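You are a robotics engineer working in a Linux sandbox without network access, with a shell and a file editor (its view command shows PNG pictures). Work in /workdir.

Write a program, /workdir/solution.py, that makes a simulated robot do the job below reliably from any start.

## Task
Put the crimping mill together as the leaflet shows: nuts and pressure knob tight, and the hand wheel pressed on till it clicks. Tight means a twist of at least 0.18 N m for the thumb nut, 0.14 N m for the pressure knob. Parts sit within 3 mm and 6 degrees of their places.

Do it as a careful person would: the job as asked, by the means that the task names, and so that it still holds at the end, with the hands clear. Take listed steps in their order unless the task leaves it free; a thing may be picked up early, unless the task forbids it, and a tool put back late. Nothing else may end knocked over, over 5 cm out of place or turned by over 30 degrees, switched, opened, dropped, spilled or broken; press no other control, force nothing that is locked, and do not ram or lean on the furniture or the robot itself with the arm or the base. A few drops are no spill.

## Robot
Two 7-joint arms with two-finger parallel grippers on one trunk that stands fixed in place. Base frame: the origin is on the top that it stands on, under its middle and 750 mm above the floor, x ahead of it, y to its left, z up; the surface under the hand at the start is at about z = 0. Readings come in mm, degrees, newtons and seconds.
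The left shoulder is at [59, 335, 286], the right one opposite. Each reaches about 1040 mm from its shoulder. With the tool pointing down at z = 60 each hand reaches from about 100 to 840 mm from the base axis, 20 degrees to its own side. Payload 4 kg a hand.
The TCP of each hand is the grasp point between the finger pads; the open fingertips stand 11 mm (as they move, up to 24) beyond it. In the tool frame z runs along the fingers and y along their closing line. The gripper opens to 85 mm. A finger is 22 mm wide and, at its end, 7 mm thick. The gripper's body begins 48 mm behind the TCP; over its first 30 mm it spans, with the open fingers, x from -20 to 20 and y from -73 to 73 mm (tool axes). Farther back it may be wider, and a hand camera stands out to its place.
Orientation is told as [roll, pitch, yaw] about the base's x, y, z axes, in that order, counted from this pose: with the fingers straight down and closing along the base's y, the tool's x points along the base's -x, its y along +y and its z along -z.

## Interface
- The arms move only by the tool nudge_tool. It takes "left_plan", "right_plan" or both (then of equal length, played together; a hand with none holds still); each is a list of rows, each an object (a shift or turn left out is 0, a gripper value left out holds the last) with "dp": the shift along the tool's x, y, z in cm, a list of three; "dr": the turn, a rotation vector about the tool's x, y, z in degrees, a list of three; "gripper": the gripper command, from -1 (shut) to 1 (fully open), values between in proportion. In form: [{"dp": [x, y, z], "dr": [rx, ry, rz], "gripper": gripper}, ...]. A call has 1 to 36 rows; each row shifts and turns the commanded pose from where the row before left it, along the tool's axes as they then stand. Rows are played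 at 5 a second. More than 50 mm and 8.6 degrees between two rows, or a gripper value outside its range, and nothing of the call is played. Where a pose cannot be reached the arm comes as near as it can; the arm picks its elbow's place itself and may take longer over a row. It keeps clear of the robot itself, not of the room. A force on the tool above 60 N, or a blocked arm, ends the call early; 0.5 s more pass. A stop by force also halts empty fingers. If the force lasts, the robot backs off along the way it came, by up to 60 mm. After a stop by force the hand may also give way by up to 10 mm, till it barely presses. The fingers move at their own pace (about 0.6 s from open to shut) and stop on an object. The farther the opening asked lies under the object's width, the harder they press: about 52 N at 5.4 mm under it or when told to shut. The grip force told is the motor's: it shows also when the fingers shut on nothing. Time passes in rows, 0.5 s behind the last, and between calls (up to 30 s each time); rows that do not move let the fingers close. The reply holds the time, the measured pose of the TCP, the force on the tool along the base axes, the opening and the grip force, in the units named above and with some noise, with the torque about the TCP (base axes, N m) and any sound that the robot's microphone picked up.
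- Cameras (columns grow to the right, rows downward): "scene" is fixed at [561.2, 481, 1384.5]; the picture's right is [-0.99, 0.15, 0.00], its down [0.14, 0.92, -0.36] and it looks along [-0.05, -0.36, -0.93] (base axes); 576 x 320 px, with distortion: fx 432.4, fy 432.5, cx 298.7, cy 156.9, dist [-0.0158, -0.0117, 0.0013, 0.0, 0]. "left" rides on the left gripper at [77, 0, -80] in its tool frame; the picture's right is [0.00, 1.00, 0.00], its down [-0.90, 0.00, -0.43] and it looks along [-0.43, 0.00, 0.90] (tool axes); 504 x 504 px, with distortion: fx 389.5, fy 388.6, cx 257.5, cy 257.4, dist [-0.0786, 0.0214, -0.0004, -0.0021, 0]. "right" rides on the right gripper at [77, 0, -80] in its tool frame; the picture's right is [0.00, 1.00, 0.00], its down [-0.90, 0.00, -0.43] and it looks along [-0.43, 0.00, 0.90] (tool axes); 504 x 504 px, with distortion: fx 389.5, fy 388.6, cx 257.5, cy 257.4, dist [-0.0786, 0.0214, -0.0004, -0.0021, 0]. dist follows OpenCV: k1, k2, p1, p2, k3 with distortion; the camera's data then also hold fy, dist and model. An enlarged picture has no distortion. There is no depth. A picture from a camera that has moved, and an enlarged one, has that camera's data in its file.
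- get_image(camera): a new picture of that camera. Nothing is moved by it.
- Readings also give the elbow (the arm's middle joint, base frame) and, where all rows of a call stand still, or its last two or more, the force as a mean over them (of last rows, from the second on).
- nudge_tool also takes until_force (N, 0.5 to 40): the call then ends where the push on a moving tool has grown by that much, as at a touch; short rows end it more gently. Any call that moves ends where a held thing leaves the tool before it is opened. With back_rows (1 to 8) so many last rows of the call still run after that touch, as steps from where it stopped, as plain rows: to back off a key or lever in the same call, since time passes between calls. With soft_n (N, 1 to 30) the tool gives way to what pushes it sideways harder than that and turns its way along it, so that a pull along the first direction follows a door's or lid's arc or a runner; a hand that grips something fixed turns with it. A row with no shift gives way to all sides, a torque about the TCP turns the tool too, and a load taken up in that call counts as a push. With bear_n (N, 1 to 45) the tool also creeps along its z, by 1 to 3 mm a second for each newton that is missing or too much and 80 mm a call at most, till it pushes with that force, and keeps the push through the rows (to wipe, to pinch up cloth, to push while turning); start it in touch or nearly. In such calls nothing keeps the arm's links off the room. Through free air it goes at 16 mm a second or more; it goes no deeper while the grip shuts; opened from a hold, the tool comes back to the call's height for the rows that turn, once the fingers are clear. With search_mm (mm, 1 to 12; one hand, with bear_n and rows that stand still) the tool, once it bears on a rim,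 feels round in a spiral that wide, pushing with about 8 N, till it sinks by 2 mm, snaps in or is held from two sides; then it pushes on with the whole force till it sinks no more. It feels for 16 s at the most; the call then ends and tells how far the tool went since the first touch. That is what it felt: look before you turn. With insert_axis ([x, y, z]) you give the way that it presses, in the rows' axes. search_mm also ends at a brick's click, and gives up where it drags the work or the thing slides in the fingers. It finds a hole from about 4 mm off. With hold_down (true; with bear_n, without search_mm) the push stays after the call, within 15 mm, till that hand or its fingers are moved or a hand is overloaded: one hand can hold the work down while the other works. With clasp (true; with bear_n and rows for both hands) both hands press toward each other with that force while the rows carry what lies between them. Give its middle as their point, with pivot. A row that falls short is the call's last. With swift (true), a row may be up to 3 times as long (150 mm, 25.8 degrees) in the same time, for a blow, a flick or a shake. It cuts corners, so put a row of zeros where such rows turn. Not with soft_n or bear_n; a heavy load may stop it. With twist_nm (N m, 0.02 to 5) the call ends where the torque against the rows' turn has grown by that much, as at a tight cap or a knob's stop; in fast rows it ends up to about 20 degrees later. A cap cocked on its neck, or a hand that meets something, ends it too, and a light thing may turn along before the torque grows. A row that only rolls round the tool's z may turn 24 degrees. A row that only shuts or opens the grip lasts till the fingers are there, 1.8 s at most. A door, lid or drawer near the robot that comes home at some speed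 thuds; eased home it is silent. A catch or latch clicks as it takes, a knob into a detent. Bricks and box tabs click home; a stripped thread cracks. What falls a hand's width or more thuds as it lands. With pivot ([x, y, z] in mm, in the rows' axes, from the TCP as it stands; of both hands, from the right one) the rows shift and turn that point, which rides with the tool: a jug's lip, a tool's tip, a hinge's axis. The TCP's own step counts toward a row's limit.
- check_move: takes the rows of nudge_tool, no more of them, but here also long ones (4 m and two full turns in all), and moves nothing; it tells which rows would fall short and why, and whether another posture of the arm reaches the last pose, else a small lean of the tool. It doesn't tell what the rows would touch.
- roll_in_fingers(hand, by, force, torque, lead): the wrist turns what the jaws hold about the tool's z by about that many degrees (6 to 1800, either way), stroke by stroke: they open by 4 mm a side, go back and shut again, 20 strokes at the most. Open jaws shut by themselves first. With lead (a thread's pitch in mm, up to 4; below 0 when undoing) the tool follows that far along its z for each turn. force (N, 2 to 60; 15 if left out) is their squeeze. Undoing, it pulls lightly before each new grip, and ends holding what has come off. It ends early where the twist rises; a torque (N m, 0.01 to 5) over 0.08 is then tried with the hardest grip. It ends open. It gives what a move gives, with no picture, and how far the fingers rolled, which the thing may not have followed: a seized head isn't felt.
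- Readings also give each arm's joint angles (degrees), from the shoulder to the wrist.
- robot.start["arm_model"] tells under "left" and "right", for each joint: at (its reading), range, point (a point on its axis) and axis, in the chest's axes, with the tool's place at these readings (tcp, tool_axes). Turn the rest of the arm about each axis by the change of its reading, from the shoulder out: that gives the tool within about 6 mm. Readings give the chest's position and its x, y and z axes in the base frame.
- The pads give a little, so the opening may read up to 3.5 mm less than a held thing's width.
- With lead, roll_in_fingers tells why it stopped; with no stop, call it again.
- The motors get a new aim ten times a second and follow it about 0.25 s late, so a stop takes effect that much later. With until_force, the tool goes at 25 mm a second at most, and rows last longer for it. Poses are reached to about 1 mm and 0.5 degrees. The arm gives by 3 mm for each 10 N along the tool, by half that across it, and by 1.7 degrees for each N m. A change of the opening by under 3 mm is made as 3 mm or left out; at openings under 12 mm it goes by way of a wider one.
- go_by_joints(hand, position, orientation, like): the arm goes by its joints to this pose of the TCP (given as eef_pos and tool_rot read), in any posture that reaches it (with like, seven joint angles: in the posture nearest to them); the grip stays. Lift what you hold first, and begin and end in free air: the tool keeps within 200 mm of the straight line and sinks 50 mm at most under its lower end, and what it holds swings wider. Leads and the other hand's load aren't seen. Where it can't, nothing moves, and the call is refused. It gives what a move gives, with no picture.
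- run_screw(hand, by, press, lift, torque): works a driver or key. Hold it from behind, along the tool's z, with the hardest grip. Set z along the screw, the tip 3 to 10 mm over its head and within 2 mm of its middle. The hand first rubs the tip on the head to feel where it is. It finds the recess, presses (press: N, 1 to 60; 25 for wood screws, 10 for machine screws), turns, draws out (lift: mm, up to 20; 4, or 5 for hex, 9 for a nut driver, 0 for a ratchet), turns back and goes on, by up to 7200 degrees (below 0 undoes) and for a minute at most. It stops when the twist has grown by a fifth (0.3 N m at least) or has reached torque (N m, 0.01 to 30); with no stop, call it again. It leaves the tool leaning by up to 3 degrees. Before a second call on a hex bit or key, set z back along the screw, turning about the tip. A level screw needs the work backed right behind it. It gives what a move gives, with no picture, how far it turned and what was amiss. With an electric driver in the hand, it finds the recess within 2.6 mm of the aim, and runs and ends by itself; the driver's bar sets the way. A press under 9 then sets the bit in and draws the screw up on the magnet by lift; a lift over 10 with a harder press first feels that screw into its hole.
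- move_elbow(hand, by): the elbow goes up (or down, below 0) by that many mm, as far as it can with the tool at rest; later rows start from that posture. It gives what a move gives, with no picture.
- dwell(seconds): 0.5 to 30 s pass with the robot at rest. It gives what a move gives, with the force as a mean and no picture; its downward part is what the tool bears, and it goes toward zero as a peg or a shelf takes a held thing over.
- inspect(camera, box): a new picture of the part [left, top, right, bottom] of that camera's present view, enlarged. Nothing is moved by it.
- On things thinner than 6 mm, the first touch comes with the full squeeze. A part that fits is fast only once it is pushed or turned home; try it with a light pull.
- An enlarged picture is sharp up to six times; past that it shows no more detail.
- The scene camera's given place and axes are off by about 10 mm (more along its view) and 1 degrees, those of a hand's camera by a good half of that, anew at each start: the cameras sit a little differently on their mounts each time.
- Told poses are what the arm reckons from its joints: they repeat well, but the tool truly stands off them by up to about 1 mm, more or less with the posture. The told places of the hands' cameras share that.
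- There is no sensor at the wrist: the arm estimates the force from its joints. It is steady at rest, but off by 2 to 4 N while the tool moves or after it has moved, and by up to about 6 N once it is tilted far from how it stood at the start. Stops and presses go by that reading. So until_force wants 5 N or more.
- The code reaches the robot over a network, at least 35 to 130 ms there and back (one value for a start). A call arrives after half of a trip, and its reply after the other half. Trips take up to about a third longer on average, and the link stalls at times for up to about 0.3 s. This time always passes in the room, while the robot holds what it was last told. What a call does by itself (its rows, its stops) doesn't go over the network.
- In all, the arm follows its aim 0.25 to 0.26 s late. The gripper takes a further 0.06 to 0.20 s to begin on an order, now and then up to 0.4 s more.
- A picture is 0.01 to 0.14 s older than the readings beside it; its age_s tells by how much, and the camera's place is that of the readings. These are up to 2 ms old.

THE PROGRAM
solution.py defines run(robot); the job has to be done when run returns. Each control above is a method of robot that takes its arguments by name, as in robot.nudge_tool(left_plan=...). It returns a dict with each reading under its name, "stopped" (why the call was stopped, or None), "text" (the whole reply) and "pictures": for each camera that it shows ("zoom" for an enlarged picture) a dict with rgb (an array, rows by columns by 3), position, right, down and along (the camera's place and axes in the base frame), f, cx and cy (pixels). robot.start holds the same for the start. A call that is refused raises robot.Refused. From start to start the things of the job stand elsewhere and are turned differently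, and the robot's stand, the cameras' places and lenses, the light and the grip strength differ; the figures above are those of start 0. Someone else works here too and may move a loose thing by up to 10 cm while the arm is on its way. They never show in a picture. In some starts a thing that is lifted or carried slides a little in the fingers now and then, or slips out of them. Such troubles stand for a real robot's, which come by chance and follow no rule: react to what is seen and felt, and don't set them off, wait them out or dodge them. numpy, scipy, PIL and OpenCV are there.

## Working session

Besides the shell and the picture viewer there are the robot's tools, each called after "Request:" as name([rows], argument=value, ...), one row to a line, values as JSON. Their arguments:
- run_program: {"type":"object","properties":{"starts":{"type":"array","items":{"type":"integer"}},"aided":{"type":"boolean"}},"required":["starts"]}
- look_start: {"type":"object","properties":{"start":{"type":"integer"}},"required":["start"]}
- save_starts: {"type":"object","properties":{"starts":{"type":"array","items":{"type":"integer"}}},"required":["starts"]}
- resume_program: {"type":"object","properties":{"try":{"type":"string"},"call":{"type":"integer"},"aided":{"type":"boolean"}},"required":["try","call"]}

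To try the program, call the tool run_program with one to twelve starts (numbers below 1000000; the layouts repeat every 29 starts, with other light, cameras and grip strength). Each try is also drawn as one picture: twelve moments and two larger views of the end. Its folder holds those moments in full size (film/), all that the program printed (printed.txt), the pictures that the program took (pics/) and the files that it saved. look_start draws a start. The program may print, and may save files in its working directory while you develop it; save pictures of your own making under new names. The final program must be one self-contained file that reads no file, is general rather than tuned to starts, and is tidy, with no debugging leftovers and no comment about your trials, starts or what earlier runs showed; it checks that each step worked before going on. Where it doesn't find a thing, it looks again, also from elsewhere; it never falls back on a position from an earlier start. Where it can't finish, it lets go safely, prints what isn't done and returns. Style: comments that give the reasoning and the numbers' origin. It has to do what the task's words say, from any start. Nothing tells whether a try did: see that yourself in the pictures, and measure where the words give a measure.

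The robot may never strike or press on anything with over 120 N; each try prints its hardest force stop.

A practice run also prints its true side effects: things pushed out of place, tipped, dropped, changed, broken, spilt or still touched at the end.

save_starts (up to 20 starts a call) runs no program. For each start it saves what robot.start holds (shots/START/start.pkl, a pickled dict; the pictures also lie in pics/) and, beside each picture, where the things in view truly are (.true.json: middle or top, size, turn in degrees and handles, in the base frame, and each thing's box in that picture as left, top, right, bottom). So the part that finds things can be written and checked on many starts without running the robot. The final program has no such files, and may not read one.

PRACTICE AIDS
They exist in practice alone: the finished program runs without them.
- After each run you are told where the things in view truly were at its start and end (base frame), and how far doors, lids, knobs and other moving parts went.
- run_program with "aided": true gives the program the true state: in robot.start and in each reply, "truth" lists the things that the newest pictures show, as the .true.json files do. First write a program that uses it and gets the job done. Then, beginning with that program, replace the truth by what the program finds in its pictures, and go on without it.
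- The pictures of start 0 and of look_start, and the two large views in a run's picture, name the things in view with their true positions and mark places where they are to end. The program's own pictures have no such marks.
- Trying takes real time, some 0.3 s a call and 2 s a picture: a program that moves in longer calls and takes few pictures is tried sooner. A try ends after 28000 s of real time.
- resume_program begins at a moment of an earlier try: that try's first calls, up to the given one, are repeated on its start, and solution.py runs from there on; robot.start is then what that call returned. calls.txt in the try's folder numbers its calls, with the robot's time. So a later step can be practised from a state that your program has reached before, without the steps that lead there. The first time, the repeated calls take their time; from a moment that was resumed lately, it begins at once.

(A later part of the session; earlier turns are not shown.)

View /tmp/v.png

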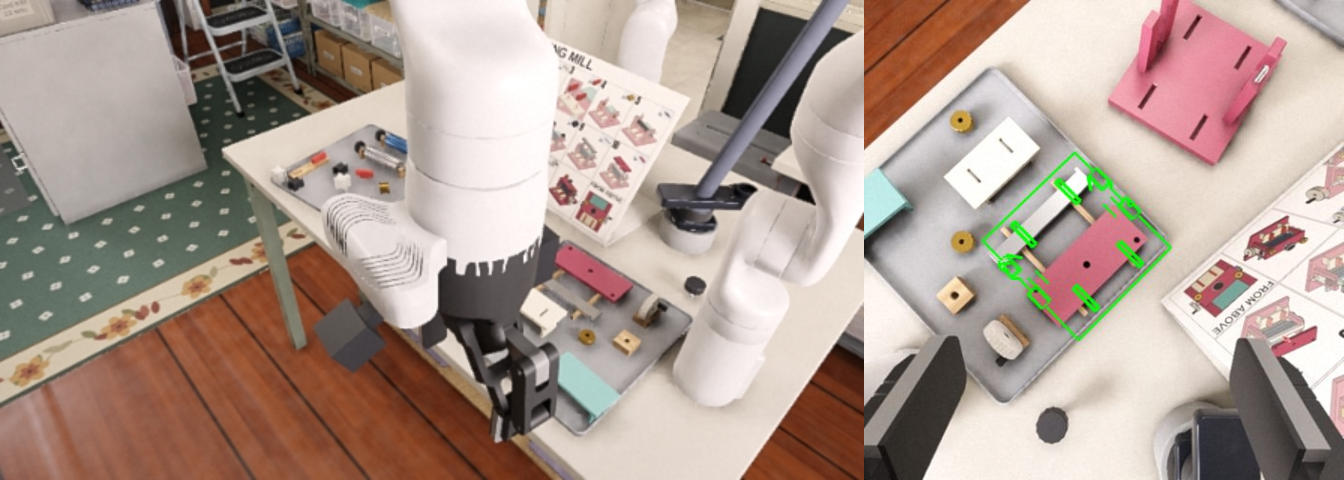

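```bash
cd /workdir/dev; wc -l m*.py; cat m6_room.py
```

```text
   287 m0_geom.py
   380 m1_parts.py
   165 m2_fit.py
   328 m3_arm.py
   204 m4_plan.py
   233 m5_find.py
   334 m6_room.py
   617 m7_job.py
     9 m9_run.py
    14 mosaic.py
  2571 total
# ---------------------------------------------------------------- what is known of the room
SURE = 0.57     # the merit from which a part counts as seen; what merely looks like one stays below that
LEVEL = [np.eye(4)]
ON_TABLE = (10, 10, 0.3, 0.1, 0.1, 5)       # the spread of a tray's pose: it is free only to slide and turn
# What lies in and round each tray. The first two lie on the fixtures in the tray's +y half.
CONTENTS = {ROLLER_TRAY: (UPPER, LOWER, GUIDE, LOW, TOP, MIDDLE), YOKE_TRAY: (YOKE, BAR, DELIVERY, FEED, WHEEL, KNOB, NUT)}
MILL_FLOORS = (BASE_TOP, TABLE_TOP, YOKE_TOP)       # the level faces of the mill, on which a part could come to lie


class Room:
    """The two hands and all that they have seen."""

    def __init__(self, robot):
        self.link = Link(robot)
        self.hands = [Hand(self.link, side) for side in ("left", "right")]
        self.stand, self.frame, self.leaflet = Thing(STAND, np.eye(4)), None, None
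        self.trays, self.parts = [], []

    def standing(self, *without):
        """All things whose place is known and that no hand holds, but for these."""
        held = [hand.load for hand in self.hands]
        return [thing for thing in (self.stand, self.frame, self.leaflet, *self.trays, *self.parts)
                if thing and not thing.lost and thing not in held and thing not in without]

    def fitted(self):
        return [thing for thing in self.parts if thing.seat is not None]

    def loose(self, kind):
        return [thing for thing in self.parts if thing.kind is kind and thing.seat is None and not thing.lost]

    def lost(self, kind):
        return [thing for thing in self.parts if thing.kind is kind and thing.lost]

    def missing(self, kind):
        return len(kind.seats) - sum(thing.kind is kind and not thing.lost for thing in self.parts)

    def relief(self, *without):
        return Relief(self.standing(*without), 0.0 if self.leaflet else TALLEST)

    def around(self, thing, pose=None, without=()):
        """The shapes and poses of what stands near enough to hide some of a thing."""
        middle = carry(thing.pose if pose is None else pose, thing.kind.middle)
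        near = [(other.kind.shape, other.pose) for other in self.standing(thing, *without)
                if np.linalg.norm(other.middle - middle) < other.kind.radius + thing.kind.radius + 30]
        return near + [(hand.load.kind.shape, hand.pose @ hand.load_pose) for hand in self.hands
                       if hand.load and hand.load is not thing]

    def floor_at(self, point):
        """The height of the level face under a point."""
        if (np.abs(carry(inverse(self.frame.pose), point)[:2]) < BASE_HALF).all():
            return max((floor for floor in MILL_FLOORS if floor < point[2]), default=BASE_TOP)
        return TRAY_FLOOR * any((np.abs(carry(inverse(tray.pose), point)[:2]) < TRAY_HALF).all() for tray in self.trays)

    def grounded(self, kind, pose):
        """The pose with the part right on the floor, if it is within 3 mm of that: heights are what is seen least well."""
        points = carry(pose, kind.shape.skin)
        feet = points[points[:, 2] < points[:, 2].min() + 0.5]
        gap = feet[:, 2].min() - self.floor_at(feet.mean(0) + 3 * EZ)
        return shift(0, 0, -gap * (abs(gap) < 3)) @ pose

    def mill(self):
        """The frame with all that has been fitted to it, as one kind of thing."""
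        if not self.fitted():
            return FRAME
        shape = Shape(rough=0.4)
        shape.include(FRAME.shape, np.eye(4))
        for thing in self.fitted():
            shape.include(thing.kind.shape, thing.seat)
        shape.skin = FRAME.shape.skin       # so that the frame's colour is expected on the frame alone
        return Kind("mill", shape, FRAME.colour, HALF_TURN[:1])

    def move_frame(self, pose):
        self.frame.pose = pose
        for thing in self.fitted():
            thing.pose = pose @ thing.seat

    # -------- where the hands go
    def other(self, hand):
        return self.hands[1 - self.hands.index(hand)]

    def hand_for(self, point):
        return min(self.hands, key=lambda hand: np.linalg.norm(hand.shoulder - point))

    def make_way_for(self, hand):
        idle = self.other(hand)
        if apart(idle.pose, idle.rest)[0] > 20:
            idle.go_home(self.relief())
        # An arm whose wrist has passed through straight, or over the shoulder, would soon come to its joints' ends.
        joints = hand.reading("joint angles")
        if (joints[5] < 0 or abs(joints[0]) > 130) and not hand.load:
            hand.go_home(self.relief())

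    def viewpoints(self, hand, point, distances):
        """Poses of the tool, within easy reach, that have the point in the middle of the picture: (poses, costs)."""
        poses = np.array([shift(point - carry(pose @ NOMINAL_MOUNT, distance * EZ)) @ pose
                          for distance in distances for pose in pointing_down(15, 30)])
        costs, relief, outline = hand.strain(poses), self.relief(), hand.outline()[::3]
        usable = [n for n in np.flatnonzero(costs < 2) if relief.lift(carry(poses[n], outline), 12) < -15]
        return poses[usable], costs[usable]

    def go_over(self, hand, point, distance, sight=-EZ, unlike=None):
        """Aims the camera at a point, as nearly along the sight as the arm allows, but from beside an unlike view."""
        self.make_way_for(hand)
        poses, costs = self.viewpoints(hand, point, (distance, distance + 50))
        if not len(poses):
            raise Trouble(f"the {hand.side} camera can't be aimed at {np.round(point)}")
        sights = (poses @ NOMINAL_MOUNT)[:, :3, 2]
        costs = costs + 12 * (1 - sights @ unit(sight)) + 0.004 * apart_in_turn(hand.pose, poses)
        if unlike:
            costs += 8 * np.maximum(0.45 - np.linalg.norm(sights - unlike.camera[:3, 2], axis=1), 0)
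        hand.travel(poses[costs.argmin()], self.relief())

    def views_over(self, place, distance=420):
        """Two sharp views of a place on the table, 25 degrees apart. From 420 mm they show all within 250 mm of it."""
        hand = self.hand_for(place)
        self.go_over(hand, place, distance)
        first = hand.panorama()
        self.go_over(hand, place, distance, unlike=first)
        return [first, hand.panorama()]

    # -------- the frame, and the cameras by it
    def likely_frame_places(self):
        if self.frame:
            yield self.frame.pose[:3, 3]
        for hand in self.hands:
            hand.go_home(self.relief())
        picture = self.link.call("get_image", camera="scene")["pictures"]["scene"]
        scene = View(picture["rgb"], picture["f"], (picture["cx"], picture["cy"]),
                     upright(picture["down"], picture["along"], picture["position"]))
        # The frame has to stand where both hands reach it.
        yield from (pose[:3, 3] for _, pose in search(scene, self.mill(), LEVEL, (500, 0), 400, 3))
        yield from np.array(list(itertools.product((550, 350), (0, -220, 220), (0,))), float)

    def find_frame(self):
        for place in self.likely_frame_places():
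            hand = next((hand for hand in self.hands if hand.load), self.hand_for(place))
            self.go_over(hand, place, 420)
            views = [hand.look()]
            if self.frame and self.sight_frame(views):
                return
            fit = recognise(views, self.mill(), LEVEL, place, 130, (10, 10, 10, 2, 2, 10))
            if fit.support > 0.4:
                self.frame = self.frame or Thing(FRAME, fit.pose)
                # The frame is the same when turned by half, but the parts on it keep their sides.
                before = self.frame.pose
                either = [levelled(fit.pose) @ twin for twin in FRAME.twins]
                self.move_frame(min(either, key=lambda pose: apart(pose, before)[1]))
                if self.sight_frame(views):
                    return
                self.move_frame(before)
        raise Trouble("the frame isn't seen anywhere")

    def sight_frame(self, views):
        """Takes the frame's pose afresh from these pictures; False if they show that it isn't where it stood."""
        def match(shape, others):
            return settle(shape, self.frame.pose, views, 4, (3, 3, 1, 0.1, 0.1, 2), others, levelled(self.frame.pose), 0.6)

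        fit = match(FRAME.shape, self.around(self.frame))
        # Where little of the frame shows, its parts have to bear it out. They have play, so they give a rougher pose.
        if self.fitted() and (fit.count < 100 or fit.support <= 0.5):
            whole = match(self.mill().shape, self.around(self.frame, without=self.fitted()))
            fit = fit if min(fit.support, whole.support) > 0.5 and apart(fit.pose, whole.pose)[0] < 4 else whole
        if fit.support > 0.5:
            self.move_frame(fit.pose)
        return fit.support > 0.5 or fit.count < 40

    def calibrate(self, hand, distance, count):
        """Finds how the camera truly sits on the hand: seen from all sides, the frame must stand at one place."""
        self.make_way_for(hand)
        poses, costs = self.viewpoints(hand, self.frame.middle, (distance,))
        steep = (poses @ NOMINAL_MOUNT)[:, 2, 2] < -0.65
        poses, costs, chosen = poses[steep], costs[steep], []
        if len(poses) < count:
            raise Trouble(f"the {hand.side} camera can't be brought over the frame")
        for _ in range(count):      # each one as unlike the others as can be, in its turn and in its tilt
            unlike = [0.15 * apart_in_turn(pose, poses) + 57 * np.linalg.norm(poses[:, 2, :3] - pose[2, :3], axis=1)
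                      for pose in chosen]
            chosen.append(poses[np.argmax(np.min(unlike, axis=0, initial=90) - 8 * costs)])
        views = []
        for goal in sorted(chosen, key=lambda pose: hand.outward * -wrist_roll(pose, hand.forearms(wrist_of(pose)))):
            hand.travel(goal, self.relief())
            views.append(hand.look(self.frame.middle, 270))
        for reach in (40, 10, 5):
            self.fit_mount(hand, views, reach)

    def fit_mount(self, hand, views, reach):
        """Brings the camera's mount and the frame's pose into line with views that are off by reach mm at most."""
        known = self.frame.pose
        heights = [shift(0, 0, known[2, 3] + z * reach / 3) for z in (-1, 0, 1)]
        fits = [recognise([view], FRAME, heights, known[:3, 3], reach, (10, 10, 10, 2, 2, 3),
                          lambda pose: apart(pose, known)[1] < 25) for view in views]
        good = [(view, fit) for view, fit in zip(views, fits) if fit.support > max(0.4, 0.7 * max(f.support for f in fits))]
        if len(good) < 3:
            raise Trouble(f"the {hand.side} camera shows the frame in only {len(good)} pictures")
        # Beside what the picture leaves open, the arm's told pose is off by about 0.3 mm and 0.1 degrees.
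        weights = [np.linalg.cholesky(np.linalg.inv(np.linalg.inv(fit.information) + np.diag([0.09] * 3 + [0.01] * 3))).T
                   for _, fit in good]
        sights = [(view.told, inverse(view.camera) @ fit.pose) for view, fit in good]

        def misses(x):
            mount, frame = small_move(x[:6]), known @ small_move(x[6:])
            each = [weight @ twist_of(inverse(frame) @ told @ mount @ seen) for weight, (told, seen) in zip(weights, sights)]
            # The frame stands level on the table; without that, its height would pass for the camera's.
            return np.concatenate([*each, x[:6] / (6, 6, 6, 0.6, 0.6, 0.6), frame[2, [0, 1, 3]] / (0.001, 0.001, 0.3)])

        found = least_squares(misses, np.r_[twist_of(hand.mount), np.zeros(6)], loss="soft_l1", f_scale=2).x
        hand.mount = small_move(found[:6])
        self.move_frame(levelled(known @ small_move(found[6:])))
        for view in views:
            view.camera = view.told @ hand.mount

    # -------- leaflet, trays and parts
    def find_leaflet(self, hand):
        """The leaflet is what the hands could knock over. It faces the frame, so it is sought from over the frame."""
        centre = self.frame.pose[:3, 3]
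        for turned in (0, 55, -55, 110, -110, 180):
            way = turn(EZ, heading(-centre) + turned)[:3, 0]
            point = centre + 280 * way + 120 * EZ
            for _ in range(3):
                views = self.stereo_views(hand, point, 0.4 * way - EZ)
                pose = leaflet_in(views) if views else None
                if pose is None:
                    break
                # Its ends are known only if all of it was in view.
                way, aimed, point = pose[:3, 1], point, carry(pose, LEAFLET.middle)
                if np.linalg.norm(point - aimed) < 70:
                    self.leaflet = Thing(LEAFLET, settle(LEAFLET.shape, pose, views, 8, (8, 3, 1, 0.2, 0.2, 1)).pose)
                    hand.leaflet = self.other(hand).leaflet = self.leaflet.pose
                    return
        raise Trouble("the leaflet isn't seen, so the hands can't go down safely")

    def stereo_views(self, hand, point, sight):
        """Two views of a point, from places 90 mm apart with the camera turned alike; none if it is out of reach."""
        if not len(self.viewpoints(hand, point, (520, 570))[0]):
            return []
        self.go_over(hand, point, 520, sight)
        first = hand.panorama()
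        beside = np.array([shift(90 * turn(EZ, way)[:3, 0]) @ hand.aim for way in range(0, 360, 45)])
        hand.travel(beside[np.argmin(hand.strain(beside) + np.abs((beside - hand.aim)[:, :3, 3] @ sight) / 40)], self.relief())
        return [first, hand.panorama()]

    def find_trays(self):
        """Looks all round the frame, first to its two sides along the leaflet, and lists what lies in each tray."""
        for way in (0, 180, 315, 225, 270):
            place = self.frame.pose[:3, 3] + 300 * (self.leaflet.pose @ turn(EZ, way))[:3, 0]
            if len(self.trays) == 2 or any(np.linalg.norm(tray.middle - place) < 200 for tray in self.trays):
                continue
            hand = self.hand_for(place)
            self.go_over(hand, place, 420)
            fit = recognise([hand.look()], BARE_TRAY, LEVEL, place, 130, ON_TABLE)
            if fit.support > 0.4:
                views = self.views_over(fit.pose[:3, 3])
                fit = max(recognise(views, BARE_TRAY, LEVEL, fit.pose[:3, 3], 40, ON_TABLE),
                          settle(BARE_TRAY.shape, fit.pose, views, 10, ON_TABLE), key=lambda fit: fit.support)
                if fit.support > 0.6:
                    self.list_contents(Thing(BARE_TRAY, levelled(fit.pose)), views)

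    def list_contents(self, tray, views):
        """Tells by what lies on its fixtures which tray this is and how it is turned, and lists its parts."""
        self.trays.append(tray)
        expected = PARTS
        for rank, (kind, contents) in itertools.product((0, 1), CONTENTS.items()):
            found = kind not in [other.kind for other in self.trays] and self.pick_out(views, contents[rank], tray.middle)
            if found:
                tray.kind, expected = kind, contents
                tray.pose = tray.pose @ turn(EZ, 180 * (carry(inverse(tray.pose), found[0].middle)[1] < 0))
                break
        for kind in expected:
            self.pick_out(views, kind, tray.middle)
        # The rim has several edges side by side, 5 mm apart; the fixtures tell which is which.
        pose = settle(tray.kind.shape, tray.pose, views, 8, ON_TABLE, self.scenery(), enough=1).pose
        tray.pose = shift(0, 0, -pose[2, 3]) @ levelled(pose)

    def scenery(self):
        return [(thing.kind.shape, thing.pose) for thing in self.standing(*self.trays)]

    def pick_out(self, views, kind, centre):
        """Adds the missing parts of a kind that the views show within 250 mm of the centre, and returns them."""
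        if not self.missing(kind):
            return []
        others = self.scenery()
        places = likely_places(views, kind, [shift(0, 0, 3) @ rest for rest in kind.rests] + kind.stored, centre, 250, others)
        if np.linalg.norm((centre - self.frame.middle)[:2]) < 150:
            for floor in MILL_FLOORS:
                rests = [shift(0, 0, floor) @ rest for rest in kind.rests]
                places += likely_places(views, kind, rests, self.frame.middle, 90, others)[:2]
        return self.admit(kind, [read_part(views, kind, place, self.floor_at(place), others) for place in places])

    def admit(self, kind, readings):
        """Adds the missing parts for which these readings (merit, pose) are sure enough, and returns them."""
        found = []
        for score, pose in sorted((reading for reading in readings if reading[0] > SURE), key=lambda reading: -reading[0]):
            part = Thing(kind, pose)
            # Each time that a closer look has shown nothing at a place, it takes more to believe in a part there.
            doubt = 0.05 * sum(np.linalg.norm(part.middle - thing.middle) < 10 for thing in self.lost(kind))
            if score > SURE + doubt and self.missing(kind) and all(
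                    np.linalg.norm(part.middle - thing.middle) > min(kind.radius, thing.kind.radius, 20)
                    for thing in self.parts if not thing.lost):
                found.append(part)
                self.parts.append(part)
        return found

    def seek(self, kind):
        """Looks for missing parts of a kind: where one was last, in the trays, on the mill, and then farther out."""
        trays = [tray.middle for tray in sorted(self.trays, key=lambda tray: kind not in CONTENTS.get(tray.kind, ()))]
        last = [thing.middle * (1, 1, 0) for thing in self.lost(kind)[-1:]]
        centres = [*last, *trays[:1], self.frame.pose[:3, 3], *trays[1:]]
        for distance in (420, 300):
            ring = [centre + 0.6 * distance * turn(EZ, way)[:3, 0] for centre in centres for way in range(0, 360, 60)]
            looked = []
            for place in (*centres, *ring):
                if all(np.linalg.norm(place - other) > 0.3 * distance for other in looked) and len(
                        self.viewpoints(self.hand_for(place), place, (distance, distance + 50))[0]):
                    looked.append(place)
                    views = self.views_over(place, distance)
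                    for sought in (kind, *(other for other in PARTS if other is not kind)):
                        self.pick_out(views, sought, place)
                    if self.missing(kind) and any(np.linalg.norm(place - other) < 0.65 * distance for other in last):
                        self.admit(kind, [read_tumbled(views, kind, place, 120, self.scenery())])
                    if not self.missing(kind):
                        return
        raise Impasse(f"a {kind.name} isn't seen anywhere")

    def survey(self):
        self.find_frame()
        hand = self.hand_for(self.frame.middle)
        if not self.leaflet:
            self.calibrate(hand, 400, 4)
            self.find_leaflet(hand)
        for hand in (hand, self.other(hand)):
            self.calibrate(hand, 280, 6)
        self.find_trays()
```

```bash
cd /workdir; ls runs | tail -20
```

```text
# NOTES (dev only)
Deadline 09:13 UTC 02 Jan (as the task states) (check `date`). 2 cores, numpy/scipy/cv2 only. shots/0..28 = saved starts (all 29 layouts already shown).
Leaflet (dev/leaflet.png): 1 frame; 2 feed table (cream, 2 slots) + delivery table (teal); 3 2x red guides in feed table slots (tab down);
4 2x low bearing (brass, notch up); 5 lower roller (silver); 6 2x middle bearing (white); 7 upper roller (blue); 8 2x top bearing (black, notch down);
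9 pressure bar; 10 yoke; 11 2x thumb nut; 12 pressure knob; 13 hand wheel (crank outward) on lower roller's long end.
From above: feed table in front, delivery behind, gears LEFT, wheel RIGHT, studs back-left and front-right. Frame looks 180deg symmetric.
R(tool)=Rz(yaw)Ry(pitch)Rx(roll)@diag(-1,1,-1). Arms mirrored; j7=0 when yaw=azimuth(from shoulder)+180; j7 rises with yaw for RIGHT, falls for LEFT. nudge returns no pictures; picture ~0.4s real.
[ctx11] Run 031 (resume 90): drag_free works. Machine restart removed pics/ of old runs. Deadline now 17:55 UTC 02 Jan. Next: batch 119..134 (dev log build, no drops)
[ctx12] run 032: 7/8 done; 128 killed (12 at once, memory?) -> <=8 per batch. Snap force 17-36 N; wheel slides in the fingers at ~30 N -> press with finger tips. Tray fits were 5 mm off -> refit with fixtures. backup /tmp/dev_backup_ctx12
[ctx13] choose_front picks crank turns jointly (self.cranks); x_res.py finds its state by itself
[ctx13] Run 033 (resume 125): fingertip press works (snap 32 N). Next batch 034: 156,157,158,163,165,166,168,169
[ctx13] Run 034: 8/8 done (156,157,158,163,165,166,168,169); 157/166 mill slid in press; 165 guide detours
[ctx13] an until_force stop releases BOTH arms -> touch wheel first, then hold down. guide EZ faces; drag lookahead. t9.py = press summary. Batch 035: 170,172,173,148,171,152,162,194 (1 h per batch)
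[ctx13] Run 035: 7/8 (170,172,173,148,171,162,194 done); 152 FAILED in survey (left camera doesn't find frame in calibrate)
032_start133
032_start134
032_start136
033_start125
034_start156
034_start157
034_start158
034_start163
034_start165
034_start166
034_start168
034_start169
035_start148
035_start152
035_start162
035_start170
035_start171
035_start172
035_start173
035_start194
```

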